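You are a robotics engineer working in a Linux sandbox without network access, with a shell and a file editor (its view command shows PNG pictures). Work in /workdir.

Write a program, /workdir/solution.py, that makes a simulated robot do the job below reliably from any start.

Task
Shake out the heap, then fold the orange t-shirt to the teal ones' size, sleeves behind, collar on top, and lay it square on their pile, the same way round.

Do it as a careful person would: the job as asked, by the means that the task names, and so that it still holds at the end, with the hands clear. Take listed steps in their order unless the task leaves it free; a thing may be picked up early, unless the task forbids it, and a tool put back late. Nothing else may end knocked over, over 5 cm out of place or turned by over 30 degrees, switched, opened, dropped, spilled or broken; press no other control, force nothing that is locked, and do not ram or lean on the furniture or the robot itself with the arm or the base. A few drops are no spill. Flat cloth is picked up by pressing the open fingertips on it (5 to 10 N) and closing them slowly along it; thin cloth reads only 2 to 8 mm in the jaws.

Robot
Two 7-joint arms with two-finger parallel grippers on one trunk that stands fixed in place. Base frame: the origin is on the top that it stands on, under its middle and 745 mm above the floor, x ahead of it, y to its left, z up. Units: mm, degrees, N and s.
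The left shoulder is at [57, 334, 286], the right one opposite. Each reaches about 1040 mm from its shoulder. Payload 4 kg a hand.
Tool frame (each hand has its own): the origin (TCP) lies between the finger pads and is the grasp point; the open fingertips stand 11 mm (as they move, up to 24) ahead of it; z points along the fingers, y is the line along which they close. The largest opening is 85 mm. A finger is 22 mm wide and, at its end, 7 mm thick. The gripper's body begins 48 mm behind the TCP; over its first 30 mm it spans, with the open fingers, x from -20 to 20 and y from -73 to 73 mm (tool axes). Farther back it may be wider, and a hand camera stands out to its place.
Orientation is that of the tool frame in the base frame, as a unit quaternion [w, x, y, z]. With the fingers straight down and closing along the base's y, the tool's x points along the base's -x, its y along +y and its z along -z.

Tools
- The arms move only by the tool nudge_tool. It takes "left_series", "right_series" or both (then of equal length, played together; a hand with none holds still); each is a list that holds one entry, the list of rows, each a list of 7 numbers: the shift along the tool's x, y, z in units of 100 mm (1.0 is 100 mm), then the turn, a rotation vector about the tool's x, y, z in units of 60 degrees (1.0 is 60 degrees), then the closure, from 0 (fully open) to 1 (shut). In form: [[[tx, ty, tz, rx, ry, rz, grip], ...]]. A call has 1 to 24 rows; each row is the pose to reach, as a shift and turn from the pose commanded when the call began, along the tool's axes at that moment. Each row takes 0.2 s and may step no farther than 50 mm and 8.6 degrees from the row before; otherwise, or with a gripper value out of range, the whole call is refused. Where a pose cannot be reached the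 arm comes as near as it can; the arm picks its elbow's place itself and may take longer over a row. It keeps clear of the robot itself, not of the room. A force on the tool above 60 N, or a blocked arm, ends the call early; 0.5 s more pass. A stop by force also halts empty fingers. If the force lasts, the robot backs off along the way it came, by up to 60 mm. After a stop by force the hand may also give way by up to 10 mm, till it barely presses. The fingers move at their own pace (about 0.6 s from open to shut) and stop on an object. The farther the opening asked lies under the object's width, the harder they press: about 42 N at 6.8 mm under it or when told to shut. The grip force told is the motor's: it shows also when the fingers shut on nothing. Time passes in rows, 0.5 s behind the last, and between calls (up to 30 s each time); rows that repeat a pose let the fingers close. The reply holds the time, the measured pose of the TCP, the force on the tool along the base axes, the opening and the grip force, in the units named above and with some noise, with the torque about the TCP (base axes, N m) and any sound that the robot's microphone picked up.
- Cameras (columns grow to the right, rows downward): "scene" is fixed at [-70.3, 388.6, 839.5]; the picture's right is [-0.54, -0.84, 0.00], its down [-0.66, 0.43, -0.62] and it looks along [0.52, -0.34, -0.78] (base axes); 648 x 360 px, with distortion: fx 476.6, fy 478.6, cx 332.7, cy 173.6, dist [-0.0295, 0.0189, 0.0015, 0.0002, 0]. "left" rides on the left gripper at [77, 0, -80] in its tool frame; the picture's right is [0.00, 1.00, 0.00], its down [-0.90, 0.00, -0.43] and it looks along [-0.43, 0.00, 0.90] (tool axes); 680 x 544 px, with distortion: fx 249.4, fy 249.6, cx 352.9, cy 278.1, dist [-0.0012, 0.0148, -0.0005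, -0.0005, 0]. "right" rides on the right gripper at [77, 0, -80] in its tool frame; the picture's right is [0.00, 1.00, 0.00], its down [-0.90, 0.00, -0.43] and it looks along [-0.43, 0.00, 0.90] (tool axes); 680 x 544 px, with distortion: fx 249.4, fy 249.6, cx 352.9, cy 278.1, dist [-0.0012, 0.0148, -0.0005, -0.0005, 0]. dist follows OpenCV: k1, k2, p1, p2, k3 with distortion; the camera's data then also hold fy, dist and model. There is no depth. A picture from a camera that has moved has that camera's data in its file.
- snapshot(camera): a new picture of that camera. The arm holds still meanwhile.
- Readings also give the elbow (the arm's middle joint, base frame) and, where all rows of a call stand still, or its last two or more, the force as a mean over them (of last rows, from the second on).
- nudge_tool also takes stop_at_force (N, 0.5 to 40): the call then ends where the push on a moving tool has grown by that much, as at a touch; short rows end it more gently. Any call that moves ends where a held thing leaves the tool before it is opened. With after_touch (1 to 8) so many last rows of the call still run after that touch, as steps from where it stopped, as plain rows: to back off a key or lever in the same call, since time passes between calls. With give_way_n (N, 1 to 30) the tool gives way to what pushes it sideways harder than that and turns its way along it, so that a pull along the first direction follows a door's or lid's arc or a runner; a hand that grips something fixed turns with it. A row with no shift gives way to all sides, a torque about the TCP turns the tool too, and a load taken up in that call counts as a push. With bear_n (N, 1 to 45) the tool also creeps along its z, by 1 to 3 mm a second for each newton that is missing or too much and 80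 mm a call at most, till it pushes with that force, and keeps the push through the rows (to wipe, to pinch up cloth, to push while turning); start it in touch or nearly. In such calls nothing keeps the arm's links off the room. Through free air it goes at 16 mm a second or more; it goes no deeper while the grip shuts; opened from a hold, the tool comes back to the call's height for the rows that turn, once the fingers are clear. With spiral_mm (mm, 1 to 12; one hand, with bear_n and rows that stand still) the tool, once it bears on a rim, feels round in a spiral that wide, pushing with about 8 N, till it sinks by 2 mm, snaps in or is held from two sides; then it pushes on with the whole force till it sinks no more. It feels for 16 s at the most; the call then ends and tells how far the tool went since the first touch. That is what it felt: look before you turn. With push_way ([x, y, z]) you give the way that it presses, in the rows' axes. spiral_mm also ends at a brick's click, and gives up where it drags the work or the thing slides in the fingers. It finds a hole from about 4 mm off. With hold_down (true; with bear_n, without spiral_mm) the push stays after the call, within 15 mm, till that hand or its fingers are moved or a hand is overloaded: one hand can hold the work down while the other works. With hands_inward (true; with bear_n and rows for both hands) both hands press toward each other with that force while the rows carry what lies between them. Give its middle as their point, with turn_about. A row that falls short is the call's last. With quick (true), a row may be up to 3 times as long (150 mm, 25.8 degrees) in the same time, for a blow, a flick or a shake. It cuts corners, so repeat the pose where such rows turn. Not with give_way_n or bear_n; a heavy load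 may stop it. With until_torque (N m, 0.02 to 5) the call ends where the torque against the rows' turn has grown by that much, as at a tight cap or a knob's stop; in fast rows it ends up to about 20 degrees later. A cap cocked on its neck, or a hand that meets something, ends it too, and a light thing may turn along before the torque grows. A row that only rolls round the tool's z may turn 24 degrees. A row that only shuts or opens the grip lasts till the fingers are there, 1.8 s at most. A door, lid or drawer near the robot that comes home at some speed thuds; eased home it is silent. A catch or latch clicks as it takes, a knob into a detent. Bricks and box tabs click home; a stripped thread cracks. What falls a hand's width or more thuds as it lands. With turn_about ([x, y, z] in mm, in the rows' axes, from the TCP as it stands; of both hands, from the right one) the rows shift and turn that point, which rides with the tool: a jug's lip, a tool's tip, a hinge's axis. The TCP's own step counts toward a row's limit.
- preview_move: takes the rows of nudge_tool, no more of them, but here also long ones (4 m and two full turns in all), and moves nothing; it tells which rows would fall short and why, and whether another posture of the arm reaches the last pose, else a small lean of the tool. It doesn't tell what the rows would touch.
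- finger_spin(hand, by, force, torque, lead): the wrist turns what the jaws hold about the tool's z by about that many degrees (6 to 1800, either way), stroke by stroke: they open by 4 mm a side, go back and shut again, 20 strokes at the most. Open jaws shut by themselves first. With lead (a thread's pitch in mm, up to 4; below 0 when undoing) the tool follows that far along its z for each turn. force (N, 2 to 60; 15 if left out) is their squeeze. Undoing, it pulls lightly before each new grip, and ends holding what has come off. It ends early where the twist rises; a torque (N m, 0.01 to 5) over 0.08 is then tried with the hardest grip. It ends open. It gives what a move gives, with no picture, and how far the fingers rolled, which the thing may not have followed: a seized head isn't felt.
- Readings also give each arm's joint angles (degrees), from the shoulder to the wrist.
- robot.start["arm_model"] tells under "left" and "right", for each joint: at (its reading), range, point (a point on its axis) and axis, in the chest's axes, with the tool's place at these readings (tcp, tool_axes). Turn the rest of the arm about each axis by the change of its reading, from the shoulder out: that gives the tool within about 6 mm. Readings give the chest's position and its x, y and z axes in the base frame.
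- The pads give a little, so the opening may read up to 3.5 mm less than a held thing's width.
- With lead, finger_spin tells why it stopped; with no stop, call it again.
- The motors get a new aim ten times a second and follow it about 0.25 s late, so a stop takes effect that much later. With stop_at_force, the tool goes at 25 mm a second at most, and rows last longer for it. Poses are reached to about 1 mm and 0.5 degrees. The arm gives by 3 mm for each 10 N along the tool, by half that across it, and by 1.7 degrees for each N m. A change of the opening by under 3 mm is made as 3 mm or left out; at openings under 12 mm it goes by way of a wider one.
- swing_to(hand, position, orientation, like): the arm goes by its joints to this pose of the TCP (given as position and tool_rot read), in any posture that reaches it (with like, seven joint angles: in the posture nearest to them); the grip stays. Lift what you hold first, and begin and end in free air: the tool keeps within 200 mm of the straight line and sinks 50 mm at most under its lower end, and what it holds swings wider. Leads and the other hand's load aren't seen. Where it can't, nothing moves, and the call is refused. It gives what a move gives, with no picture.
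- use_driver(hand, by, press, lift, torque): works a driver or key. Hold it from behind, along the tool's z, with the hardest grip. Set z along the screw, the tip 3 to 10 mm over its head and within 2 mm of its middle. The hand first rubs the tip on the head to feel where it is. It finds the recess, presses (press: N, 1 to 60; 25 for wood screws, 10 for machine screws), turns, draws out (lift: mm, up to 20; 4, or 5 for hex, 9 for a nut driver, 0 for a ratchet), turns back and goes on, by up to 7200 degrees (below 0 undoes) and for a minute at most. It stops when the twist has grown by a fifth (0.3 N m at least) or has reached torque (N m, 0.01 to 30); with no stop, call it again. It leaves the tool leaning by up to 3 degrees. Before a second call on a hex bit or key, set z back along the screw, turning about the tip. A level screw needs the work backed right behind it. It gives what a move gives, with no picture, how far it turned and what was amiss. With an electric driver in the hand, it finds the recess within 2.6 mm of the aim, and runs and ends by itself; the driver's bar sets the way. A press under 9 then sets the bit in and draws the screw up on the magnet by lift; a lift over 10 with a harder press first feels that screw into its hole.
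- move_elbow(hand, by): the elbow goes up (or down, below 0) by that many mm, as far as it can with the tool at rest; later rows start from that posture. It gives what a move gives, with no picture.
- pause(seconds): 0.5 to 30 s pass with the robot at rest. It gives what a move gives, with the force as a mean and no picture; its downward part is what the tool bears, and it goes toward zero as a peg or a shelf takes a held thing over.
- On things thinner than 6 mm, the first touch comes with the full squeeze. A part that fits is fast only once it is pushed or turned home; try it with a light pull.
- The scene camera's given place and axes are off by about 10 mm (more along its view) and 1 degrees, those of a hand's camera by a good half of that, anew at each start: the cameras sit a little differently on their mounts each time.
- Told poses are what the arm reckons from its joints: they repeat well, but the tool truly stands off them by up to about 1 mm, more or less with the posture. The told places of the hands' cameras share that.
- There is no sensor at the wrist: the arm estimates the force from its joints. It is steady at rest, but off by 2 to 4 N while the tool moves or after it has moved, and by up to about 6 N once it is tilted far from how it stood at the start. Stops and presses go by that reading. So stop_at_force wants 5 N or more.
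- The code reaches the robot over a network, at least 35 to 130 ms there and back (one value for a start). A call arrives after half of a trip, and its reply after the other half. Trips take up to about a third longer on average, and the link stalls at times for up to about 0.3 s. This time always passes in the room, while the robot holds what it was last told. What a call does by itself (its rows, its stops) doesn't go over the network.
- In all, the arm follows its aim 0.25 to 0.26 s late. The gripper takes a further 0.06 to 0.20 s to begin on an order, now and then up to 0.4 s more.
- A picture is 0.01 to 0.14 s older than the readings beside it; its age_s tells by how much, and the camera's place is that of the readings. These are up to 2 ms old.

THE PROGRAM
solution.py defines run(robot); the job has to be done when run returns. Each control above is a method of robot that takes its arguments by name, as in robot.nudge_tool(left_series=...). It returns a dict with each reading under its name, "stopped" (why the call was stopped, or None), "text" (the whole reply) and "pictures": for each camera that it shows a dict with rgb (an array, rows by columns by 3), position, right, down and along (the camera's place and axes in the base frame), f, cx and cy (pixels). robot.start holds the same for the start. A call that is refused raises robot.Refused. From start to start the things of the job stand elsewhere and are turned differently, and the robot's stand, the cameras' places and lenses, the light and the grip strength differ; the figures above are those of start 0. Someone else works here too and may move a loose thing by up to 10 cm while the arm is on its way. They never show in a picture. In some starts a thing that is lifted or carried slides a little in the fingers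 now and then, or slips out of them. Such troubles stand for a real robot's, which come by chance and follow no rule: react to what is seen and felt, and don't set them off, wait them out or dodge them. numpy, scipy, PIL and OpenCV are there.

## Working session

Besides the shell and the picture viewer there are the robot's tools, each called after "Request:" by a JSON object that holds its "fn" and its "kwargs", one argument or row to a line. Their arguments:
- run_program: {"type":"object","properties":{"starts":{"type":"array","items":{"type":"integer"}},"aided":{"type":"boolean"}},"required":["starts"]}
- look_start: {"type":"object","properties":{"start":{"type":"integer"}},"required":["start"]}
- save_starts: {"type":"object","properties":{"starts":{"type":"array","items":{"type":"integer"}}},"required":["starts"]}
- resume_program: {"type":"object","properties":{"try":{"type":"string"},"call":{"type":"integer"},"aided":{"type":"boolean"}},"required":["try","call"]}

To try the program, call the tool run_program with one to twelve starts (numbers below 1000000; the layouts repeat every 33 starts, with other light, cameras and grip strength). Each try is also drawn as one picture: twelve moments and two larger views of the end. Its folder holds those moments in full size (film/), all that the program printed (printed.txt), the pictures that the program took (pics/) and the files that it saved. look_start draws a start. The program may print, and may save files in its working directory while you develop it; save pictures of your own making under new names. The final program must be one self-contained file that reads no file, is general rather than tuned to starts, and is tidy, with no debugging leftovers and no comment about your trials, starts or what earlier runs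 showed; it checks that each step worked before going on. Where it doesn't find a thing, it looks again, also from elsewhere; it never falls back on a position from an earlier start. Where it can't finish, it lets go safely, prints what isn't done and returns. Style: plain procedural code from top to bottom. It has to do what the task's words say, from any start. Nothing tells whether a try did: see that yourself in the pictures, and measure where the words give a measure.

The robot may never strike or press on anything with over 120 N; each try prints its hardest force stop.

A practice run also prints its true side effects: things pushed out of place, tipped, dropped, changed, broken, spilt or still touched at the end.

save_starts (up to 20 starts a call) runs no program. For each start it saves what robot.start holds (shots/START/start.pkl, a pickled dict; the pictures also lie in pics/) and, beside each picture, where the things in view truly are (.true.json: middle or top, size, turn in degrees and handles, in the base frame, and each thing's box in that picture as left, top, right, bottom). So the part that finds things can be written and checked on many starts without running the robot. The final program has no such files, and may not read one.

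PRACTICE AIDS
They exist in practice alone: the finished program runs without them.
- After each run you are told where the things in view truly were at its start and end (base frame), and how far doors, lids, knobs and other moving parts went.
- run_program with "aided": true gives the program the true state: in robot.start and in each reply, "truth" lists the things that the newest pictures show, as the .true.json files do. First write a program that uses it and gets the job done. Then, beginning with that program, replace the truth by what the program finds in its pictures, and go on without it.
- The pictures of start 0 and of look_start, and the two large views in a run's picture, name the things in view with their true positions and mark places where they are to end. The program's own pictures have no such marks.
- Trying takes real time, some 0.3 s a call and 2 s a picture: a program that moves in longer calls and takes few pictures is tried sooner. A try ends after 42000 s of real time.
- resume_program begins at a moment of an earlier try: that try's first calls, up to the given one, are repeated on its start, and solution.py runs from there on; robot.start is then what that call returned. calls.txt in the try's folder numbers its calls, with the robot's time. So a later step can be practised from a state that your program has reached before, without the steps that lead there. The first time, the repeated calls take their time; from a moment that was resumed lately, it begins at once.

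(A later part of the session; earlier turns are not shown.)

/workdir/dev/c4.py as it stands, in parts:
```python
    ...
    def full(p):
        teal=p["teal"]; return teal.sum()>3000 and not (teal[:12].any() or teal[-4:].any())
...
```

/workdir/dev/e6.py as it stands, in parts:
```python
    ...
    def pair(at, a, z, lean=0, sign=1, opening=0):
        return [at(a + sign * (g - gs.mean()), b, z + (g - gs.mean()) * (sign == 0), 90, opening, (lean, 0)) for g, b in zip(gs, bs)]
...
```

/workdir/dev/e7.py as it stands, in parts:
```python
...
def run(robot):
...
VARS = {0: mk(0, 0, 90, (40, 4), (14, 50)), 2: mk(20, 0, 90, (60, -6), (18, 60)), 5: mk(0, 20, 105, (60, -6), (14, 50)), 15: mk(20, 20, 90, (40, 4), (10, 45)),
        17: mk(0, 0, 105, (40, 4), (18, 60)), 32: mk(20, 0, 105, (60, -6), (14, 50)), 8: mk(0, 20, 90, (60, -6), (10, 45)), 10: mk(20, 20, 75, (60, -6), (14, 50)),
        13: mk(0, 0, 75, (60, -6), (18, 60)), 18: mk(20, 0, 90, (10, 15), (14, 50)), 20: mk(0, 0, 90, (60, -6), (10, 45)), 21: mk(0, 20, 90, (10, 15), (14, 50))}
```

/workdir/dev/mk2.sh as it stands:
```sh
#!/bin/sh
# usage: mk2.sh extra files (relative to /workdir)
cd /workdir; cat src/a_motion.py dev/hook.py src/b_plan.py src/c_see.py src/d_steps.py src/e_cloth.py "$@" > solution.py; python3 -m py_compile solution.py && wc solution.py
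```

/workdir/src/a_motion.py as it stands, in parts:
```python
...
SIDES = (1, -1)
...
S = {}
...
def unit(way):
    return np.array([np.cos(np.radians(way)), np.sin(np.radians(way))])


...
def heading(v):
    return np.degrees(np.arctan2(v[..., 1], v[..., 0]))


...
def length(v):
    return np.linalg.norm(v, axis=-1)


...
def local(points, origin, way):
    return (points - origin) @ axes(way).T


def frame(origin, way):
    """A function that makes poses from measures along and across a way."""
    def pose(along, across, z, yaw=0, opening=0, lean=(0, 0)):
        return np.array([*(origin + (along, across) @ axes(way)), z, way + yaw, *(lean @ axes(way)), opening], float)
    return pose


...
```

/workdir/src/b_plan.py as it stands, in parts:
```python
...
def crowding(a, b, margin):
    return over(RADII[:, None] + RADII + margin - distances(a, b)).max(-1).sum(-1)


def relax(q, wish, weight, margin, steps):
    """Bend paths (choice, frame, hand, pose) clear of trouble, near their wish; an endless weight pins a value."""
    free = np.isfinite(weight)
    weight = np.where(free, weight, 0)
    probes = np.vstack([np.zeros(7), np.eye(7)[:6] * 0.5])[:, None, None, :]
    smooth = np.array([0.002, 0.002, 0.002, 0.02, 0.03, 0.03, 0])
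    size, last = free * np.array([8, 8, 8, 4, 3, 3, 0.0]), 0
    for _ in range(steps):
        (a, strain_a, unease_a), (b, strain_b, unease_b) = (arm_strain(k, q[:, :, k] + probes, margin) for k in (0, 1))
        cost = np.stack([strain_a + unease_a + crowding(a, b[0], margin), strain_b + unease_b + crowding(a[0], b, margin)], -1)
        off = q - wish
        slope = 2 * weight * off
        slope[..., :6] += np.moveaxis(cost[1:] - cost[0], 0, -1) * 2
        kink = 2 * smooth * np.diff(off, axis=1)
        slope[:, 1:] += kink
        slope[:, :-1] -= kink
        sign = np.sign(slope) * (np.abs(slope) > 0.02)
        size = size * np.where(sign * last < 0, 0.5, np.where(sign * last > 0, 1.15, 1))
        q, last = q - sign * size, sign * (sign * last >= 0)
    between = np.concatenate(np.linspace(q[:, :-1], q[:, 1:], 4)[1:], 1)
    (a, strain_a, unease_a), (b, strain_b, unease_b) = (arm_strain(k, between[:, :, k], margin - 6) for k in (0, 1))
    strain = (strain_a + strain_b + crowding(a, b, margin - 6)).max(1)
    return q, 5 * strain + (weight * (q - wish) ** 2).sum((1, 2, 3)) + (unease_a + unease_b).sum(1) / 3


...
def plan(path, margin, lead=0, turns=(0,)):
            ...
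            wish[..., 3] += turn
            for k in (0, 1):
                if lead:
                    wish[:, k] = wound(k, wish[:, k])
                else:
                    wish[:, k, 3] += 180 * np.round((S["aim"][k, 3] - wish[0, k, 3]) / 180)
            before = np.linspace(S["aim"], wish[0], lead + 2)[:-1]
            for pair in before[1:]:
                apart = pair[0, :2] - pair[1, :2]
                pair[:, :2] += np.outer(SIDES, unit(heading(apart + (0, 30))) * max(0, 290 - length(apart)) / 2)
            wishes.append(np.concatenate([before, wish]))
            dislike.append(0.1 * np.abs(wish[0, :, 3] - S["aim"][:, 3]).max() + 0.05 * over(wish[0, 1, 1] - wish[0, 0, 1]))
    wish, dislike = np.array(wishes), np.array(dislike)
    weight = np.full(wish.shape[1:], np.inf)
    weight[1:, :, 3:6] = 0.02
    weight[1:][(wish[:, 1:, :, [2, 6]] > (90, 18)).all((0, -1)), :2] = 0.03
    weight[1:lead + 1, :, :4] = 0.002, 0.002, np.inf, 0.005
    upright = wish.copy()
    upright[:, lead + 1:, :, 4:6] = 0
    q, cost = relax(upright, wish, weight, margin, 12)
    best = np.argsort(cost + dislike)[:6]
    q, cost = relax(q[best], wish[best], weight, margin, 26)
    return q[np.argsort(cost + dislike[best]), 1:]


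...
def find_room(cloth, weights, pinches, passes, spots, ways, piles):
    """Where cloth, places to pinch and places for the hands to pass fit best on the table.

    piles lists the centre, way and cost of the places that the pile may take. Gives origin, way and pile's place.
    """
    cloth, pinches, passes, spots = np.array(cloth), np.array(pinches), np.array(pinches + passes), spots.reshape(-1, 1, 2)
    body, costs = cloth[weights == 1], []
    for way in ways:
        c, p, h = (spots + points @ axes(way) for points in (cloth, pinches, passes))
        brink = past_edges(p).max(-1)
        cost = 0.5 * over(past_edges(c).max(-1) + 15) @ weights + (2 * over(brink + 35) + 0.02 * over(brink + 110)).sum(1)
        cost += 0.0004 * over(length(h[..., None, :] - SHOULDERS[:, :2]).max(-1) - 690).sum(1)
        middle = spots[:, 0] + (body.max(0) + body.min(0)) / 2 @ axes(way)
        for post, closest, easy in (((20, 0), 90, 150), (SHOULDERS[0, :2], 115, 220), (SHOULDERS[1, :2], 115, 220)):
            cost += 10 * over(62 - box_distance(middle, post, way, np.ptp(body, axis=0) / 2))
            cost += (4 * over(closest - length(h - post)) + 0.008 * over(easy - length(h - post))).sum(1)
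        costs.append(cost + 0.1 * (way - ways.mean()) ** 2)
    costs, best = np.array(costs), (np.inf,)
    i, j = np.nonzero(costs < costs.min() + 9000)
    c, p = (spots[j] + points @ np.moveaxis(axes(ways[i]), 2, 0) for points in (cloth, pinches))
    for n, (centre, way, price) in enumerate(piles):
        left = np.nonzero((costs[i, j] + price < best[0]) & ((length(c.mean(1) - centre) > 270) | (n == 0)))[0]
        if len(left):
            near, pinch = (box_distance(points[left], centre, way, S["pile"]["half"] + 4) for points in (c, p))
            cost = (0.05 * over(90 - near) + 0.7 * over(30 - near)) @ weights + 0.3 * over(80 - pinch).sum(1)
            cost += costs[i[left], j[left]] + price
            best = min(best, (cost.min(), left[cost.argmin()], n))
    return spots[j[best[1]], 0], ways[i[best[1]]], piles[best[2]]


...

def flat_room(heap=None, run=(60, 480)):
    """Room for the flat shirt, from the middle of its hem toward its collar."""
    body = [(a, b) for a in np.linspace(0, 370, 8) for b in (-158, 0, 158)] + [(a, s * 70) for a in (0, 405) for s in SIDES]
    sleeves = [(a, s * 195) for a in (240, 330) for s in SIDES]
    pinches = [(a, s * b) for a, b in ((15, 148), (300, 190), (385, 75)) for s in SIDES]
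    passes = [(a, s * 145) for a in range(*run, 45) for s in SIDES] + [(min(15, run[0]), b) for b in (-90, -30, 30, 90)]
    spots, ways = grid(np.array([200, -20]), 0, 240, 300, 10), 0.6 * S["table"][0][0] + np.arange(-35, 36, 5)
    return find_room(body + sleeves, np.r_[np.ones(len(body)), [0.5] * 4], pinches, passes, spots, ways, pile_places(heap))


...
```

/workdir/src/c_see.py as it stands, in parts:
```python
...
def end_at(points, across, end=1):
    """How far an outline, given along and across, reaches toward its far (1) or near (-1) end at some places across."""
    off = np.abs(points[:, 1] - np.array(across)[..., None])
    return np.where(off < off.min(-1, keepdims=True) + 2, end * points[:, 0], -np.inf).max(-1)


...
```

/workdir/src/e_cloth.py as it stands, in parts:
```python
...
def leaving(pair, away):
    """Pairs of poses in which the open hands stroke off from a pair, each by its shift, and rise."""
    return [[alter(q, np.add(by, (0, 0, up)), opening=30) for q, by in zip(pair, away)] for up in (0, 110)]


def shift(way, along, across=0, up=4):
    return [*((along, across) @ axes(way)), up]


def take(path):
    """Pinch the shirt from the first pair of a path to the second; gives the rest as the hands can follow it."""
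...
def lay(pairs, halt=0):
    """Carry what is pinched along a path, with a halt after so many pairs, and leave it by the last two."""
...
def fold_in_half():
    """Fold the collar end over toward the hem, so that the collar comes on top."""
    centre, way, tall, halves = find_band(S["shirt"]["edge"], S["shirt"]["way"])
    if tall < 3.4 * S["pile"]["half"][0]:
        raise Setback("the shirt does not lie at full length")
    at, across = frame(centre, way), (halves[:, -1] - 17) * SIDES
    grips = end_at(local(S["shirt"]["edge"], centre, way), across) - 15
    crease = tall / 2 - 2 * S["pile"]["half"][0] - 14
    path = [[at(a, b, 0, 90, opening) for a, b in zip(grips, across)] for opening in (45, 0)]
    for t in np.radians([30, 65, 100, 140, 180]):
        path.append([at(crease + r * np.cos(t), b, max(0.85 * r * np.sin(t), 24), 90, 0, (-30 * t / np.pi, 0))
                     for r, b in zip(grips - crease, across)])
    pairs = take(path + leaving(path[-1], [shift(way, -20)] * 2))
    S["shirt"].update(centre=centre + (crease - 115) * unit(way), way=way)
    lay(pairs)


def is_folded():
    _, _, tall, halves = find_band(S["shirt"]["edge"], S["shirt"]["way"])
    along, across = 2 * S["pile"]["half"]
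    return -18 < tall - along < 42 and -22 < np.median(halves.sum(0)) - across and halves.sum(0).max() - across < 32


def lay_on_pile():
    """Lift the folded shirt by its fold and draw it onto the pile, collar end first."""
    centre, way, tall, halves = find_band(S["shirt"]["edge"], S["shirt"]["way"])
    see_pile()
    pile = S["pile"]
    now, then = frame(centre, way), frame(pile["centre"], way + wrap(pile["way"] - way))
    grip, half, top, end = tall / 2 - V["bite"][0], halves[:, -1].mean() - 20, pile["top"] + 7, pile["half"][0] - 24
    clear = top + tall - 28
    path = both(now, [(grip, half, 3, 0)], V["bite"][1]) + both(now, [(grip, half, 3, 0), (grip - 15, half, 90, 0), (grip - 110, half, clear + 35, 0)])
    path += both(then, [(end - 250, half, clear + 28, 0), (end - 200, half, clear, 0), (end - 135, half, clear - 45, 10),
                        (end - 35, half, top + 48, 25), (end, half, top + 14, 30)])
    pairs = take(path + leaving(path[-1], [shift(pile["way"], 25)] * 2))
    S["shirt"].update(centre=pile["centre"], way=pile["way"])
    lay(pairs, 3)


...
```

```bash
cd /workdir && export OMP_NUM_THREADS=1; (python3 dev/dry2.py 5 -t | grep -E '^half' > /tmp/d1.txt &) ; python3 dev/dry2.py 17 -t | grep -E '^(flat|half)' ; sleep 8; cat /tmp/d1.txt
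```

```text
flat 4 [[290, -31, 293, 48, 0, -1, 72], [377, -307, 286, 286, 14, 3, 72]] [0.0, 0.0, 0.0, 1.0, 14.0]
flat 4 [[294, 39, 196, 48, 0, -2, 58], [248, -223, 193, 348, 16, 12, 58]] [0.0, 0.0, 0.0, 2.0, 20.0]
flat 5 [[286, 78, 99, 48, -2, -3, 45], [97, -129, 99, 414, -1, 11, 45]] [0.0, 0.0, 0.0, 3.0, 20.0]
flat 9 [[287, 78, -1, 47, -6, -7, 3], [97, -130, -1, 423, -2, 10, 3]] [0.0, 0.0, 0.0, 10.0, 20.0]
flat 18 [[554, -230, 445, 48, -27, 22, 3], [365, -439, 445, 347, -3, 40, 3]] [0.0, 0.0, 0.0, 35.0, 40.0]
flat 18 [[210, 80, 15, 48, -11, 0, 3], [22, -130, 15, 406, -20, 8, 3]] [0.0, 0.0, 0.0, 35.0, 45.0]
flat 2 [[210, 80, 18, 48, -11, 0, 30], [22, -130, 18, 406, -20, 8, 30]] [0.0, 0.0, 0.0, 35.0, 45.0]
flat 4 [[196, 97, 129, 48, -8, -5, 30], [-1, -117, 129, 408, -18, 5, 30]] [0.0, 0.0, 0.0, 35.0, 45.0]
flat 4 [[242, 58, 216, 48, 1, -10, 48], [159, -157, 213, 375, -6, 19, 48]] [0.0, 0.0, 0.0, 35.0, 45.0]
flat 4 [[230, -6, 302, 48, 1, -6, 67], [368, -240, 296, 343, 10, 8, 67]] [0.0, 0.0, 1628.0, 35.0, 45.0]
flat 3 [[269, -117, 389, 48, 0, 1, 85], [484, -255, 380, 310, 5, 1, 85]] [0.0, 0.0, 1628.0, 35.0, 45.0]
half 2 [[267, -176, 253, 47, 0, 0, 72], [513, -322, 287, 268, 0, 0, 72]] [0.0, 0.0, 0.0, 0.0, 1.0]
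half 2 [[260, -248, 177, 43, -1, 2, 58], [530, -277, 193, 248, -4, -2, 58]] [0.0, 0.0, 0.0, 2.0, 4.0]
half 2 [[350, -334, 100, 33, -12, 1, 45], [447, -225, 100, 227, -7, -4, 45]] [0.0, 0.0, 0.0, 12.0, 9.0]
half 11 [[351, -336, 0, 13, -21, -4, 3], [447, -225, 0, 225, -9, -9, 3]] [0.0, 0.0, 0.0, 21.0, 13.0]
half 21 [[27, -46, 24, 83, -6, -28, 3], [127, 63, 24, 228, 7, -10, 3]] [62.0, 0.0, 59.0, 29.0, 17.0]
half 2 [[27, -46, 27, 83, -6, -28, 30], [127, 63, 27, 228, 7, -10, 30]] [157.0, 0.0, 59.0, 29.0, 17.0]
half 9 [[13, -47, 138, 76, -8, -22, 30], [112, 76, 138, 228, -2, -1, 30]] [552.0, 0.0, 59.0, 33.0, 17.0]
half 3 [[11, -59, 192, 68, -3, -18, 48], [294, -8, 219, 207, 0, 0, 48]] [552.0, 0.0, 59.0, 33.0, 17.0]
half 2 [[99, -34, 246, 58, -1, -11, 67], [379, -101, 299, 186, 3, 2, 67]] [552.0, 0.0, 59.0, 33.0, 17.0]
half 2 [[176, -35, 300, 49, 2, -5, 85], [464, -183, 380, 165, 2, 1, 85]] [552.0, 0.0, 59.0, 33.0, 17.0]
half 4 [[488, 131, 287, 168, 2, -1, 72], [341, -112, 253, 249, 6, 6, 72]] [0.0, 0.0, 0.0, 3.0, 9.0]
half 4 [[509, 79, 193, 120, 2, -1, 58], [376, -179, 176, 251, 3, 2, 58]] [0.0, 0.0, 0.0, 3.0, 9.0]
half 4 [[505, -40, 100, 75, 3, -1, 45], [431, -177, 100, 255, -5, -5, 45]] [0.0, 0.0, 0.0, 3.0, 9.0]
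half 9 [[497, -39, 0, 86, 0, -1, 3], [440, -177, 0, 264, -2, -8, 3]] [0.0, 0.0, 0.0, 3.0, 9.0]
half 24 [[99, 126, 24, 41, 8, -7, 3], [42, -11, 24, 267, 63, -18, 3]] [0.0, 89.0, 378.0, 13.0, 66.0]
half 2 [[99, 126, 27, 41, 8, -7, 30], [42, -11, 27, 267, 63, -18, 30]] [0.0, 128.0, 378.0, 13.0, 66.0]
half 16 [[94, 138, 138, 58, 17, 0, 30], [83, 8, 138, 248, 17, -15, 30]] [0.0, 1538.0, 378.0, 17.0, 70.0]
half 3 [[262, 193, 219, 78, 20, -8, 48], [87, -17, 192, 248, 10, 5, 48]] [0.0, 1538.0, 378.0, 24.0, 70.0]
half 2 [[361, 173, 299, 98, 12, -5, 67], [127, 12, 246, 248, 5, 7, 67]] [0.0, 1538.0, 378.0, 24.0, 70.0]
half 2 [[465, 183, 380, 118, 2, -2, 85], [157, 8, 299, 247, 2, 11, 85]] [0.0, 1538.0, 378.0, 24.0, 70.0]
```

```bash
cd /workdir && python3 - <<'E'
import re
p='src/b_plan.py'; s=open(p).read()
s=s.replace('''def relax(q, wish, weight, margin, steps):''','''def relax(q, wish, weight, margin, apart, steps):''')
s=s.replace('''crowding(a, b[0], margin), strain_b + unease_b + crowding(a[0], b, margin)], -1)''','''crowding(a, b[0], apart), strain_b + unease_b + crowding(a[0], b, apart)], -1)''')
s=s.replace('''    q, cost = relax(upright, wish, weight, margin, 12)
''','''    apart = np.full((len(weight), 1, 1), margin, np.float32)
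    apart[:lead + 1] += 30
    q, cost = relax(upright, wish, weight, margin, apart, 12)
''').replace("weight, margin, 26)","weight, margin, apart, 26)")
s=s.replace('''                apart = pair[0, :2] - pair[1, :2]
                pair[:, :2] += np.outer(SIDES, unit(heading(apart + (0, 30))) * max(0, 290 - length(apart)) / 2)''','''                gap = pair[0, :2] - pair[1, :2]
                pair[:, :2] += np.outer(SIDES, unit(heading(gap + (0, 30))) * max(0, 290 - length(gap)) / 2)''')
s=s.replace("def flat_room(heap=None, run=(60, 480)):","def flat_room(heap=None):")
s=s.replace("for a in range(*run, 45) for s in SIDES] + [(min(15, run[0]), b) for b in (-90, -30, 30, 90)]","for a in range(60, 480, 45) for s in SIDES] + [(-15, b) for b in (-75, -25, 25, 75)]")
open(p,'w').write(s)
E
sh dev/mk2.sh dev/lay2.py dev/e7.py; cat dev/k2.py; export OMP_NUM_THREADS=1; (timeout 550 python3 dev/dry2.py 2 5 15 17 32 22 > /tmp/d1.txt 2>&1 &); timeout 550 python3 dev/dry2.py 0 8 10 13 18 20 21 > /tmp/d2.txt 2>&1; sleep 10; cat /tmp/d1.txt /tmp/d2.txt | cut -c1-260
```

```text
 1123  8085 59786 solution.py
exec(open('/workdir/dev/env.py').read())
def setup(i):
    o=L[str(i)]; f,l=o['front']-10,o['left']-12
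    S['table']=(o['a']+90.*np.arange(4),np.array([f,l,800-f,1090-l])); S['pile']=dict(centre=np.array(o['tray'])+[-1,-3],way=o['yaw']-89,half=np.array([111,92.]),top=40.)
    return o
sh=np.array([(-158,0),(-158,240),(-195,235),(-200,330),(-132,375),(-55,415),(55,415),(132,375),(200,330),(195,235),(158,240),(158,0)])[:,::-1]
ims=[]
for i in sorted(L,key=lambda i:L[i]['a'])[:18]:
    o=setup(i); t=time.time(); c,a,pl=flat_room(np.array(o["heap"])); S["room"]=c,a; print(round(time.time()-t,1),end=" "); sh0=length(pl[0]-S['pile']['centre']); o['tray']=pl[0]; o['yaw']=pl[1]+90; S['pile'].update(centre=pl[0],way=pl[1]); c2,a2=spread_room(440)
    im=np.zeros((190,300,3),np.uint8); u=unit(o['a']); v=unit(o['a']+90)
    px=lambda p:(int((o['left']+18-np.dot(p,v))/3.7),int((o['front']+50-np.dot(p,u))/3.7))
    cv2.rectangle(im,(8,16),(302,232),(50,80,120),-1)
    e=unit(o['yaw']); f=unit(o['yaw']+90)
    for k,col in((0,(100,170,200)),(30,(150,150,0))): cv2.fillPoly(im,[np.array([px(o['tray']+e*(125-k)*s+f*(145-k)*t) for s,t in [(1,1),(1,-1),(-1,-1),(-1,1)]])],col)
    for p in [(0,0),(60,330),(60,-330)]: cv2.circle(im,px(p),12,(255,255,255),-1)
    cv2.polylines(im,[np.array([px(p) for p in c+sh@axes(a)])],True,(0,128,255),2)
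    cv2.polylines(im,[np.array([px(p) for p in c2+np.array([(0,158),(0,-158),(265,-185),(265,185)])@axes(a2)])],True,(0,255,0),1)
    cv2.putText(im,f'{i} {a:.0f} {sh0:.0f}',(170,185),0,0.55,(0,255,255),2); ims.append(im)
save([cv2.resize(m,None,fx=.7,fy=.7,interpolation=3) for m in ims],6)
2 cpu 19 t 145 start[3,0,0,20,7] shake[0,0,0,16,36] flat[0,0,0,29,37] left[0,0,0,12,14] right[0,0,0,15,17] half[0,0,0,19,27] pile[0,13,0,29,17] tray[0,8,0,22,15]
5 cpu 20 t 146 start[3,0,0,18,7] shake[0,0,0,18,34] flat[0,0,0,26,23] left[0,0,0,17,19] right[0,0,0,17,19] half[0,0,0,22,27] pile[0,0,0,29,18] tray[0,2,0,26,21]
15 cpu 19 t 149 start[4,0,0,19,21] shake[0,0,0,18,37] flat[0,0,0,35,27] left[0,0,0,17,16] right[0,0,0,14,18] half[0,0,0,12,29] pile[0,0,0,29,18] tray[0,8,0,23,15]
17 cpu 16 t 117 start[0,0,0,7,7] shake[0,0,0,20,36] flat[0,31,0,39,28] left[0,0,0,3,8] right[0,0,0,1,27] half[0,0,0,16,54] pile[0,0,0,23,21] tray[0,0,0,11,7]
32 cpu 18 t 134 start[3,0,0,21,7] shake[0,0,0,18,24] flat[0,0,0,6,7] left[0,0,0,24,8] right[0,0,0,27,14] half[0,0,0,31,12] pile[0,0,0,25,24] tray[0,2,0,15,21]
22 cpu 18 t 124 start[0,0,0,8,8] shake[0,0,0,14,27] flat[0,0,0,31,20] left[0,0,0,6,3] right[0,0,0,18,15] half[0,0,0,2,8] pile[159,0,0,26,16] tray[0,0,0,15,8]
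0 cpu 18 t 139 start[3,0,0,19,8] shake[0,0,0,15,37] flat[0,0,0,21,19] left[1,0,0,25,8] right[0,0,0,24,14] half[0,369,0,8,10] pile[0,0,0,21,21] tray[0,0,0,8,19]
8 cpu 18 t 116 start[0,0,0,9,7] shake[0,0,0,10,22] flat[0,0,0,40,29] left[0,0,0,18,15] right[0,0,0,18,14] half[0,0,0,14,26] pile[0,0,0,30,20] tray[0,0,0,23,8]
10 cpu 16 t 120 start[0,0,0,25,7] shake[0,0,0,22,27] flat[0,0,0,25,20] left[0,0,0,18,16] right[0,0,0,14,17] half[0,0,0,17,24] pile[0,0,0,37,21] tray[0,0,0,28,13]
13 cpu 15 t 117 start[0,0,0,12,7] shake[0,0,0,22,22] flat[0,0,0,26,15] left[0,0,0,4,14] right[0,0,0,14,3] half[0,0,0,18,14] pile[0,0,0,29,22] tray[0,0,0,26,13]
18 cpu 16 t 117 start[0,0,0,21,7] shake[0,0,0,22,29] flat[0,0,0,28,25] left[0,0,0,6,3] right[0,0,0,1,8] half[0,0,0,16,30] pile[0,0,0,49,24] tray[0,0,0,29,16]
20 cpu 19 t 129 start[0,0,0,25,8] shake[0,0,0,25,42] flat[0,0,0,34,33] left[0,0,0,6,7] right[0,0,0,11,19] half[0,0,14,18,30] pile[21,0,0,35,44] tray[0,0,0,25,8]
21 cpu 17 t 115 start[0,0,0,7,7] shake[0,0,0,16,22] flat[0,0,0,38,26] left[0,0,0,19,12] right[0,0,0,18,13] half[0,0,0,13,22] pile[0,0,0,26,18] tray[0,0,0,15,16]
```

```bash
cd /workdir && cat dev/env.py; OMP_NUM_THREADS=1 python3 dev/k2.py
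```

```text
import sys,glob,time,re; sys.path.insert(0,'/workdir/dev')
from util import loadpic,montage,json,top
for _f in sorted(glob.glob('/workdir/src/*.py')): exec(compile(open(_f).read(),_f,'exec'))
L=json.load(open('/workdir/dev/layouts.json'))
def truths(d):
    T={}
    for l in open(d+'/log.txt'):
        if 'TRUTH' in l:
            for t in json.loads(l.split('TRUTH')[1]) or []:
                n=t['name'].split()[0]
                if n!='folded' or t['centre'][2]>25: T[n]=t
    return T
def pics(d): return [(int('right' in f),picture(loadpic(f))) for f in sorted(glob.glob(d+'/pics/*t.png'))]
def show(pic,c,way,al,ac,z,lines=(),dots=(),txt='',cell=2.0):
    im=np.ascontiguousarray(seen_at(pic,pic['rgb'],grid(c,way,al,ac,cell),z)[::-1,::-1,::-1])
    px=lambda P:np.round((np.array([al,ac])-(np.array(P)[...,:2]-c)@axes(way).T)[...,::-1]/cell).astype(np.int32)
    for l,col in zip(lines,[(255,255,0),(0,255,0),(255,0,255),(255,255,255)]*3): cv2.polylines(im,[px(l)],True,col,1)
    for d in dots: cv2.circle(im,tuple(px(d).tolist()),3,(255,0,0),-1)
    cv2.putText(im,txt,(3,14),0,0.45,(255,255,255),1); return im
def save(ims,n,name='v'): cv2.imwrite(f'/workdir/pics/{name}.png',montage(ims,n))
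0.7 1.2 1.4 2.0 0.7 1.1 1.0 1.5 1.3 0.6 0.8 1.7 0.7 1.4 0.8 1.6 0.6 0.6 
```

View /workdir/pics/v.png

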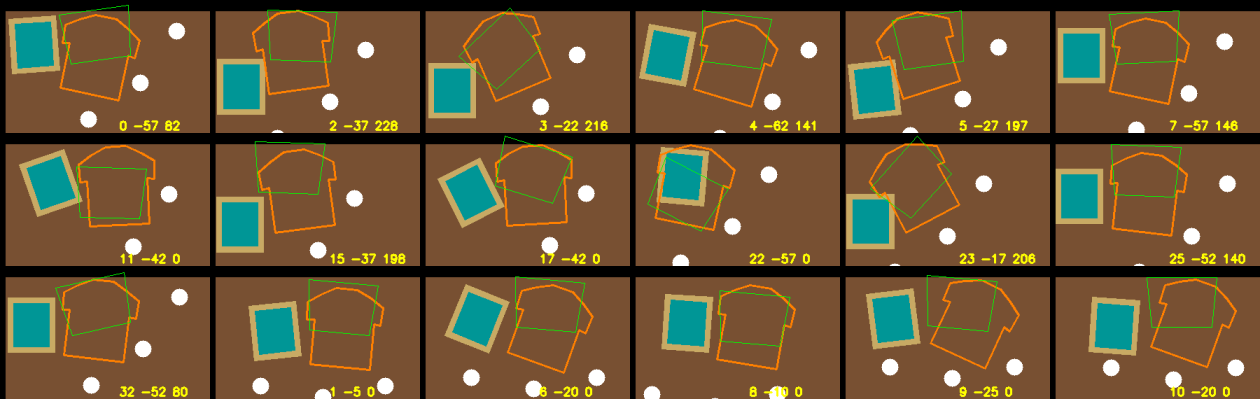

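```bash
cd /workdir
python3 - <<'E'
p='src/b_plan.py'; s=open(p).read()
s=s.replace("costs.min() + 9000","costs.min() + 25000")
s=s.replace("((15, 148), (300, 190), (385, 75))","((15, 148), (300, 190), (385 if V['fold'] > 0 else 15, 75))")
s=s.replace("[(-15, b) for b in (-75, -25, 25, 75)]","[(-15 if V['fold'] > 0 else 10, b) for b in (-75, -25, 25, 75)]")
open(p,'w').write(s)
p='src/e_cloth.py'; s=open(p).read()
old=s[s.index('    at, across = frame(centre, way), (halves[:, -1] - 17) * SIDES'):s.index('def is_folded')]
new='''    e = V["fold"]
    at, across = frame(centre, way), (halves[:, -(e > 0)] - 17) * SIDES
    grips = e * (end_at(local(S["shirt"]["edge"], centre, way), across, e) - 15)
    crease = tall / 2 - 2 * S["pile"]["half"][0] - (14 if e > 0 else 20)
    path = [[at(a, b, 0, 90, opening) for a, b in zip(grips, across)] for opening in (45, 0)]
    for t in np.radians([30, 65, 100, 140, 180]):
        path.append([at(crease + r * np.cos(t), b, max(0.85 * abs(r) * np.sin(t), 24 if e > 0 else 32), 90, 0, (-e * 30 * t / np.pi, 0))
                     for r, b in zip(grips - crease, across)])
    pairs = take(path + leaving(path[-1], [shift(way, -e * 20)] * 2))
    S["shirt"].update(centre=centre + (crease - e * 115) * unit(way), way=way)
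    lay(pairs)


'''
s=s.replace(old,new)
s=s.replace('''grip, half, top, end = tall / 2 - V["bite"][0], halves[:, -1].mean() - 20,''','''e = V["fold"]
    grip, half, top, end = e * (tall / 2 - V["bite"][0]), halves[:, -(e > 0)].mean() - 20,''')
s=s.replace("(grip - 15, half, 90, 0), (grip - 110, half, clear + 35, 0)","(grip - e * 15, half, 90, 0), (grip - e * 110, half, clear + 35, 0)")
open(p,'w').write(s)
p='dev/e7.py'; s=open(p).read()
s+='''
VARS[22] = VARS.pop(5)
for _i in VARS: VARS[_i]["fold"] = 1 if _i in (8, 13, 15, 21) else -1
'''
open(p,'w').write(s)
E
sed -i 's/^def setup(i):/V=dict(fold=-1)\ndef setup(i):/' dev/k2.py; sh dev/mk2.sh dev/lay2.py dev/e7.py; export OMP_NUM_THREADS=1; (python3 dev/k2.py; timeout 550 python3 dev/dry2.py 2 15 17 32 22 ) > /tmp/d1.txt 2>&1 & timeout 550 python3 dev/dry2.py 0 8 10 13 18 20 21 > /tmp/d2.txt 2>&1; wait; cat /tmp/d1.txt /tmp/d2.txt | cut -c1-360
```

```text
 1128  8153 60055 solution.py
1.2 1.8 2.1 2.5 1.2 1.6 1.3 2.4 2.0 1.1 1.6 2.8 1.3 2.8 1.4 3.2 1.2 1.3 2 cpu 25 t 151 start[3,0,0,20,7] shake[0,0,0,17,37] flat[0,0,0,25,27] left[0,0,0,9,5] right[0,0,0,15,9] half[0,0,0,24,15] pile[0,53,0,32,24] tray[0,8,0,28,15]
15 cpu 29 t 149 start[4,0,0,19,21] shake[0,0,0,18,37] flat[0,0,0,35,27] left[0,0,0,17,16] right[0,0,0,14,18] half[0,0,0,12,29] pile[0,0,0,29,18] tray[0,8,0,23,15]
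17 cpu 22 t 117 start[0,0,0,7,7] shake[0,0,0,20,36] flat[0,31,0,39,28] left[0,0,0,3,8] right[0,0,0,1,27] half[0,0,0,18,21] pile[0,0,0,24,18] tray[0,0,0,11,8]
32 cpu 24 t 145 start[2,0,0,21,7] shake[0,0,0,21,23] flat[0,0,0,20,18] left[0,0,0,24,7] right[0,0,0,25,14] half[0,0,0,30,17] pile[0,0,0,25,25] tray[0,0,0,18,19]
22 cpu 21 t 150 start[1,0,0,17,8] shake[0,0,0,15,34] flat[141,0,53,29,24] left[0,0,0,26,13] right[0,0,0,18,22] half[0,0,0,23,18] pile[0,525,0,30,17] tray[0,5,0,22,14]
0 cpu 24 t 141 start[4,0,0,19,8] shake[0,0,0,15,40] flat[0,0,0,7,10] left[1,0,0,23,9] right[12,0,0,27,14] half[0,0,0,30,16] pile[0,0,0,23,26] tray[0,2,0,7,21]
8 cpu 22 t 116 start[0,0,0,9,7] shake[0,0,0,10,22] flat[0,0,0,40,29] left[0,0,0,18,15] right[0,0,0,18,14] half[0,0,0,14,26] pile[0,0,0,30,20] tray[0,0,0,23,8]
10 cpu 24 t 122 start[0,0,0,25,7] shake[0,0,0,23,27] flat[0,0,0,18,21] left[0,0,0,16,16] right[0,0,0,15,16] half[0,0,0,28,26] pile[0,0,0,37,28] tray[0,0,0,28,13]
13 cpu 23 t 117 start[0,0,0,12,7] shake[0,0,0,22,22] flat[0,0,0,26,15] left[0,0,0,4,14] right[0,0,0,14,3] half[0,0,0,18,14] pile[0,0,0,29,22] tray[0,0,0,26,13]
18 cpu 22 t 121 start[0,0,0,21,7] shake[0,0,0,24,27] flat[0,0,0,18,18] left[0,0,0,9,17] right[0,0,0,13,9] half[0,0,0,28,25] pile[2,196,0,50,18] tray[0,0,0,29,17]
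20 cpu 21 t 123 start[0,0,0,25,8] shake[0,0,0,26,33] flat[0,0,0,24,32] left[0,0,0,17,4] right[0,0,0,4,9] half[0,0,0,27,20] pile[47,11,0,36,53] tray[0,0,0,27,11]
21 cpu 23 t 115 start[0,0,0,7,7] shake[0,0,0,16,22] flat[0,0,0,38,26] left[0,0,0,19,12] right[0,0,0,18,13] half[0,0,0,13,22] pile[0,0,0,26,18] tray[0,0,0,15,16]
```

View /workdir/pics/v.png

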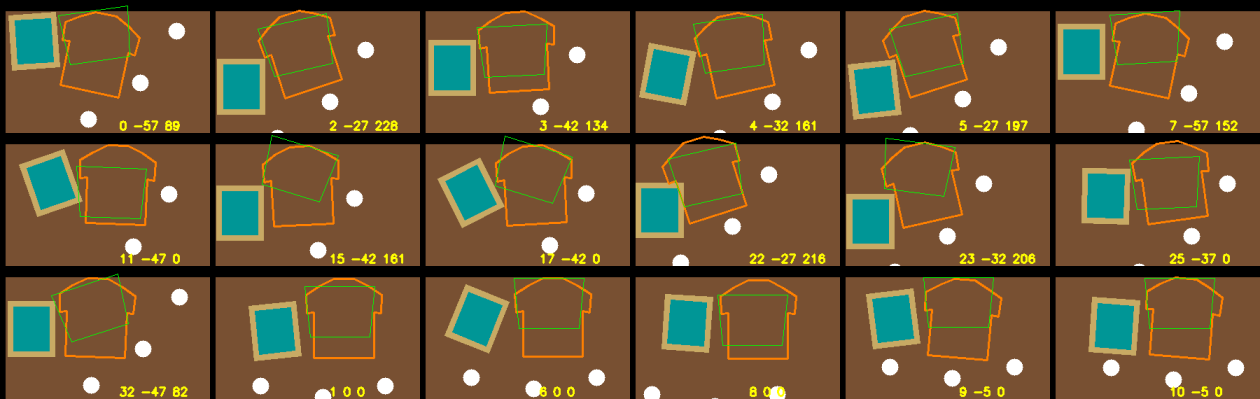

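Request:
{"fn": "run_program", "kwargs": {
  "starts": [99,101,121,114,116,131,107,109,112,117,119,120],
  "aided": true
}}

```text
start 99: the program ran to its end; ended at 273 s after 156 calls; force stops 0; side effects: none; picture: runs/012_start99/film.png
truly, at the start (base frame, mm): orange t-shirt middle [182.0, 73.0, 31.0], its own corners (two of the hem, then the upper outer ends) [[212.0, 56.0, 8.0], [200.0, 80.0, 1.0], [209.0, 173.0, 1.0], [125.0, -13.0, 2.0]], the middle of its top edge [141.0, 95.0, 2.0], 21% lying open; folded teal t-shirt middle [468.0, 211.0, 36.0], turned 71.0 degrees; folded teal t-shirt middle [474.0, 220.0, 15.0], turned 69.0 degrees; linen tray middle [471.0, 215.0, 6.0], turned 70.0 degrees
truly, at the end (base frame, mm): orange t-shirt middle [477.0, 204.0, 62.0], its own corners (two of the hem, then the upper outer ends) [[389.0, 197.0, 64.0], [416.0, 275.0, 54.0], [493.0, 242.0, 55.0], [431.0, 172.0, 56.0]], the middle of its top edge [372.0, 245.0, 48.0], 28% lying open; folded teal t-shirt middle [460.0, 201.0, 36.0], turned 73.0 degrees; folded teal t-shirt middle [467.0, 211.0, 15.0], turned 71.0 degrees; linen tray middle [463.0, 206.0, 6.0], turned 72.0 degrees

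start 101: the program ran to its end; ended at 311 s after 176 calls; force stops 0; side effects: none; picture: runs/012_start101/film.png
truly, at the start (base frame, mm): orange t-shirt middle [200.0, -152.0, 31.0], its own corners (two of the hem, then the upper outer ends) [[232.0, -163.0, 8.0], [215.0, -142.0, 1.0], [205.0, -49.0, 1.0], [161.0, -249.0, 2.0]], the middle of its top edge [154.0, -140.0, 2.0], 21% lying open; folded teal t-shirt middle [412.0, 49.0, 36.0], turned 25.0 degrees; folded teal t-shirt middle [419.0, 49.0, 15.0], turned 23.0 degrees; linen tray middle [417.0, 50.0, 6.0], turned 24.0 degrees
truly, at the end (base frame, mm): orange t-shirt middle [421.0, -2.0, 60.0], its own corners (two of the hem, then the upper outer ends) [[275.0, 67.0, 52.0], [437.0, 110.0, 55.0], [455.0, 36.0, 55.0], [406.0, -9.0, 59.0]], the middle of its top edge [378.0, 92.0, 51.0], 29% lying open; folded teal t-shirt middle [401.0, 35.0, 36.0], turned 28.0 degrees; folded teal t-shirt middle [410.0, 37.0, 15.0], turned 25.0 degrees; linen tray middle [407.0, 36.0, 6.0], turned 27.0 degrees

start 121: the program ran to its end; ended at 291 s after 183 calls; force stops 0; side effects: none; picture: runs/012_start121/film.png
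truly, at the start (base frame, mm): orange t-shirt middle [159.0, -158.0, 31.0], its own corners (two of the hem, then the upper outer ends) [[191.0, -168.0, 8.0], [175.0, -147.0, 1.0], [165.0, -54.0, 1.0], [119.0, -254.0, 2.0]], the middle of its top edge [113.0, -145.0, 2.0], 22% lying open; folded teal t-shirt middle [371.0, 1.0, 36.0], turned 40.0 degrees; folded teal t-shirt middle [382.0, 9.0, 15.0], turned 37.0 degrees; linen tray middle [376.0, 3.0, 6.0], turned 39.0 degrees
truly, at the end (base frame, mm): orange t-shirt middle [314.0, -249.0, 10.0], its own corners (two of the hem, then the upper outer ends) [[315.0, -381.0, -36.0], [423.0, -250.0, -19.0], [356.0, -199.0, 40.0], [240.0, -335.0, 1.0]], the middle of its top edge [399.0, -251.0, -58.0], 28% lying open; folded teal t-shirt middle [346.0, -22.0, 36.0], turned 45.0 degrees; folded teal t-shirt middle [353.0, -16.0, 15.0], turned 42.0 degrees; linen tray middle [350.0, -21.0, 6.0], turned 41.0 degrees

start 114: the program crashed; ended at 235 s after 109 calls; force stops 0; side effects: child tee on the floor; linen tray was pushed out of place; picture: runs/012_start114/film.png
truly, at the start (base frame, mm): orange t-shirt middle [202.0, -194.0, 31.0], its own corners (two of the hem, then the upper outer ends) [[230.0, -214.0, 8.0], [221.0, -189.0, 1.0], [240.0, -98.0, 1.0], [135.0, -273.0, 2.0]], the middle of its top edge [163.0, -168.0, 2.0], 21% lying open; folded teal t-shirt middle [385.0, 0.0, 36.0], turned 26.0 degrees; folded teal t-shirt middle [392.0, 1.0, 15.0], turned 24.0 degrees; linen tray middle [390.0, 2.0, 6.0], turned 25.0 degrees
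truly, at the end (base frame, mm): folded teal t-shirt middle [353.0, 190.0, 36.0], turned 46.0 degrees; folded teal t-shirt middle [359.0, 195.0, 15.0], turned 44.0 degrees; linen tray middle [357.0, 193.0, 6.0], turned 45.0 degrees
Traceback (most recent call last):
  File "solution.py", line 1111, in run
    achieve("shake", shake_out, is_spread, 2)
    ~~~~~~~^^^^^^^^^^^^^^^^^^^^^^^^^^^^^^^^^^
  File "solution.py", line 1094, in achieve
    see_shirt(*view); report(tag)
    ~~~~~~~~~^^^^^^^
  File "solution.py", line 809, in see_shirt
    pic = look("orange", shirt["centre"], shirt["way"], height)
  File "solution.py", line 797, in look
    raise Setback(f"no {colour} shirt is to be seen")
<run_path>.Setback: no orange shirt is to be seen

start 116: the program ran to its end; ended at 238 s after 144 calls; force stops 0; side effects: none; picture: runs/012_start116/film.png
truly, at the start (base frame, mm): orange t-shirt middle [261.0, -87.0, 31.0], its own corners (two of the hem, then the upper outer ends) [[282.0, -113.0, 8.0], [280.0, -86.0, 1.0], [321.0, -2.0, 1.0], [177.0, -148.0, 2.0]], the middle of its top edge [229.0, -52.0, 2.0], 21% lying open; folded teal t-shirt middle [491.0, 97.0, 36.0], turned 73.0 degrees; folded teal t-shirt middle [498.0, 107.0, 15.0], turned 70.0 degrees; linen tray middle [494.0, 101.0, 6.0], turned 71.0 degrees
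truly, at the end (base frame, mm): orange t-shirt middle [516.0, 92.0, 61.0], its own corners (two of the hem, then the upper outer ends) [[449.0, 50.0, 51.0], [481.0, 160.0, 58.0], [480.0, 217.0, 32.0], [471.0, -12.0, 69.0]], the middle of its top edge [390.0, 131.0, 48.0], 32% lying open; folded teal t-shirt middle [491.0, 97.0, 36.0], turned 73.0 degrees; folded teal t-shirt middle [498.0, 107.0, 15.0], turned 70.0 degrees; linen tray middle [494.0, 101.0, 6.0], turned 71.0 degrees
truly, parts that move: balcony door left sash slides from 0 (shut) to 600 (open) mm: 0 at the start, 0 to 0 on the way, 0 at the end

start 131: the program ran to its end; ended at 271 s after 164 calls; force stops 0; side effects: none; picture: runs/012_start131/film.png
truly, at the start (base frame, mm): orange t-shirt middle [186.0, 88.0, 31.0], its own corners (two of the hem, then the upper outer ends) [[209.0, 62.0, 8.0], [206.0, 89.0, 1.0], [245.0, 173.0, 1.0], [103.0, 26.0, 2.0]], the middle of its top edge [154.0, 122.0, 2.0], 22% lying open; folded teal t-shirt middle [448.0, 272.0, 36.0], turned 40.0 degrees; folded teal t-shirt middle [459.0, 280.0, 15.0], turned 37.0 degrees; linen tray middle [453.0, 275.0, 6.0], turned 38.0 degrees
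truly, at the end (base frame, mm): orange t-shirt middle [449.0, 251.0, 60.0], its own corners (two of the hem, then the upper outer ends) [[362.0, 299.0, 53.0], [439.0, 360.0, 55.0], [452.0, 265.0, 51.0], [389.0, 240.0, 56.0]], the middle of its top edge [375.0, 337.0, 48.0], 30% lying open; linen tray middle [442.0, 260.0, 6.0], turned 38.0 degrees

start 107: the program ran to its end; ended at 262 s after 141 calls; force stops 0; side effects: none; picture: runs/012_start107/film.png
truly, at the start (base frame, mm): orange t-shirt middle [430.0, -153.0, 31.0], its own corners (two of the hem, then the upper outer ends) [[456.0, -132.0, 8.0], [430.0, -133.0, 1.0], [347.0, -90.0, 1.0], [488.0, -239.0, 2.0]], the middle of its top edge [394.0, -183.0, 2.0], 21% lying open; folded teal t-shirt middle [437.0, 144.0, 36.0], turned 86.0 degrees; folded teal t-shirt middle [439.0, 156.0, 15.0], turned 84.0 degrees; linen tray middle [439.0, 149.0, 6.0], turned 85.0 degrees; balcony door left sash middle [312.0, -741.0, 362.0], slid to 0.0 (shut 0.0, open 600.0)
truly, at the end (base frame, mm): orange t-shirt middle [445.0, 137.0, 62.0], its own corners (two of the hem, then the upper outer ends) [[384.0, 117.0, 53.0], [380.0, 177.0, 52.0], [417.0, 208.0, 60.0], [399.0, 76.0, 62.0]], the middle of its top edge [326.0, 143.0, 48.0], 30% lying open; folded teal t-shirt middle [437.0, 144.0, 36.0], turned 86.0 degrees; folded teal t-shirt middle [439.0, 156.0, 15.0], turned 84.0 degrees; linen tray middle [439.0, 149.0, 6.0], turned 85.0 degrees
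truly, parts that move: balcony door left sash slides from 0 (shut) to 600 (open) mm: 0 at the start, 0 to 0 on the way, 0 at the end

start 109: the program ran to its end; ended at 231 s after 137 calls; force stops 0; side effects: none; picture: runs/012_start109/film.png
truly, at the start (base frame, mm): orange t-shirt middle [217.0, 94.0, 31.0], its own corners (two of the hem, then the upper outer ends) [[249.0, 104.0, 8.0], [224.0, 112.0, 1.0], [162.0, 182.0, 1.0], [241.0, -7.0, 2.0]], the middle of its top edge [173.0, 78.0, 2.0], 21% lying open; folded teal t-shirt middle [280.0, 311.0, 36.0], turned 86.0 degrees; folded teal t-shirt middle [282.0, 323.0, 15.0], turned 84.0 degrees; linen tray middle [282.0, 316.0, 6.0], turned 85.0 degrees
truly, at the end (base frame, mm): orange t-shirt middle [299.0, 312.0, 60.0], its own corners (two of the hem, then the upper outer ends) [[224.0, 269.0, 54.0], [220.0, 361.0, 52.0], [282.0, 383.0, 60.0], [275.0, 297.0, 51.0]], the middle of its top edge [180.0, 319.0, 48.0], 29% lying open; folded teal t-shirt middle [280.0, 311.0, 36.0], turned 86.0 degrees; folded teal t-shirt middle [282.0, 323.0, 15.0], turned 84.0 degrees; linen tray middle [282.0, 316.0, 6.0], turned 85.0 degrees
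truly, parts that move: balcony door left sash slides from 0 (shut) to 600 (open) mm: 0 at the start, 0 to 0 on the way, 0 at the end

start 112: the program ran to its end; ended at 249 s after 135 calls; force stops 0; side effects: none; picture: runs/012_start112/film.png
truly, at the start (base frame, mm): orange t-shirt middle [385.0, 89.0, 31.0], its own corners (two of the hem, then the upper outer ends) [[409.0, 113.0, 8.0], [383.0, 108.0, 1.0], [296.0, 144.0, 1.0], [450.0, 9.0, 2.0]], the middle of its top edge [352.0, 56.0, 2.0], 21% lying open; folded teal t-shirt middle [360.0, 405.0, 36.0], turned 70.0 degrees; folded teal t-shirt middle [365.0, 409.0, 15.0], turned 67.0 degrees; linen tray middle [363.0, 409.0, 6.0], turned 69.0 degrees; balcony door left sash middle [262.0, -541.0, 362.0], slid to 0.0 (shut 0.0, open 600.0)
truly, at the end (base frame, mm): orange t-shirt middle [372.0, 400.0, 62.0], its own corners (two of the hem, then the upper outer ends) [[325.0, 405.0, 72.0], [324.0, 456.0, 52.0], [383.0, 468.0, 56.0], [299.0, 364.0, 60.0]], the middle of its top edge [261.0, 437.0, 48.0], 29% lying open; folded teal t-shirt middle [360.0, 405.0, 36.0], turned 70.0 degrees; folded teal t-shirt middle [365.0, 409.0, 15.0], turned 67.0 degrees; linen tray middle [363.0, 409.0, 6.0], turned 69.0 degrees; balcony door left sash middle [262.0, -541.0, 362.0], slid to 0.0 (shut 0.0, open 600.0)
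truly, parts that move: balcony door left sash slides from 0 (shut) to 600 (open) mm: 0 at the start, 0 to 0 on the way, 0 at the end

start 117: the program ran to its end; ended at 224 s after 128 calls; force stops 0; side effects: none; picture: runs/012_start117/film.png
truly, at the start (base frame, mm): orange t-shirt middle [286.0, 80.0, 31.0], its own corners (two of the hem, then the upper outer ends) [[311.0, 103.0, 8.0], [285.0, 99.0, 1.0], [199.0, 138.0, 1.0], [348.0, -2.0, 2.0]], the middle of its top edge [251.0, 48.0, 2.0], 21% lying open; folded teal t-shirt middle [309.0, 351.0, 36.0], turned 119.0 degrees; folded teal t-shirt middle [306.0, 363.0, 15.0], turned 116.0 degrees; linen tray middle [307.0, 356.0, 6.0], turned 118.0 degrees
truly, at the end (base frame, mm): orange t-shirt middle [323.0, 364.0, 61.0], its own corners (two of the hem, then the upper outer ends) [[271.0, 270.0, 56.0], [220.0, 399.0, 63.0], [285.0, 408.0, 57.0], [316.0, 316.0, 59.0]], the middle of its top edge [221.0, 327.0, 48.0], 28% lying open; folded teal t-shirt middle [309.0, 351.0, 36.0], turned 119.0 degrees; folded teal t-shirt middle [306.0, 363.0, 15.0], turned 116.0 degrees; linen tray middle [307.0, 356.0, 6.0], turned 118.0 degrees
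truly, parts that move: balcony door left sash slides from 0 (shut) to 600 (open) mm: 0 at the start, 0 to 0 on the way, 0 at the end

start 119: the program ran to its end; ended at 225 s after 131 calls; force stops 0; side effects: none; picture: runs/012_start119/film.png
truly, at the start (base frame, mm): orange t-shirt middle [236.0, 29.0, 31.0], its own corners (two of the hem, then the upper outer ends) [[267.0, 44.0, 8.0], [240.0, 48.0, 1.0], [169.0, 109.0, 1.0], [273.0, -67.0, 2.0]], the middle of its top edge [194.0, 8.0, 2.0], 21% lying open; folded teal t-shirt middle [276.0, 345.0, 36.0], turned 90.0 degrees; folded teal t-shirt middle [277.0, 354.0, 15.0], turned 87.0 degrees; linen tray middle [277.0, 350.0, 6.0], turned 89.0 degrees
truly, at the end (base frame, mm): orange t-shirt middle [295.0, 345.0, 62.0], its own corners (two of the hem, then the upper outer ends) [[193.0, 262.0, 51.0], [233.0, 401.0, 50.0], [292.0, 381.0, 70.0], [276.0, 315.0, 59.0]], the middle of its top edge [180.0, 339.0, 48.0], 29% lying open; folded teal t-shirt middle [276.0, 345.0, 36.0], turned 90.0 degrees; folded teal t-shirt middle [277.0, 354.0, 15.0], turned 87.0 degrees; linen tray middle [277.0, 350.0, 6.0], turned 89.0 degrees
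truly, parts that move: balcony door left sash slides from 0 (shut) to 600 (open) mm: 0 at the start, 0 to 0 on the way, 0 at the end

start 120: the program ran to its end; ended at 252 s after 133 calls; force stops 0; side effects: none; picture: runs/012_start120/film.png
truly, at the start (base frame, mm): orange t-shirt middle [456.0, -146.0, 31.0], its own corners (two of the hem, then the upper outer ends) [[490.0, -139.0, 8.0], [465.0, -129.0, 1.0], [410.0, -53.0, 1.0], [470.0, -249.0, 2.0]], the middle of its top edge [411.0, -157.0, 2.0], 21% lying open; folded teal t-shirt middle [546.0, 201.0, 36.0], turned 105.0 degrees; balcony door left sash middle [362.0, -691.0, 362.0], slid to 0.0 (shut 0.0, open 600.0); folded teal t-shirt middle [544.0, 203.0, 15.0], turned 103.0 degrees; linen tray middle [546.0, 206.0, 6.0], turned 104.0 degrees
truly, at the end (base frame, mm): orange t-shirt middle [562.0, 200.0, 61.0], its own corners (two of the hem, then the upper outer ends) [[527.0, 173.0, 51.0], [518.0, 202.0, 54.0], [503.0, 203.0, 52.0], [523.0, 159.0, 48.0]], the middle of its top edge [436.0, 158.0, 46.0], 32% lying open; folded teal t-shirt middle [546.0, 201.0, 36.0], turned 105.0 degrees; folded teal t-shirt middle [544.0, 203.0, 15.0], turned 103.0 degrees; linen tray middle [546.0, 206.0, 6.0], turned 104.0 degrees
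truly, parts that move: balcony door left sash slides from 0 (shut) to 600 (open) mm: 0 at the start, 0 to 0 on the way, 0 at the end
```

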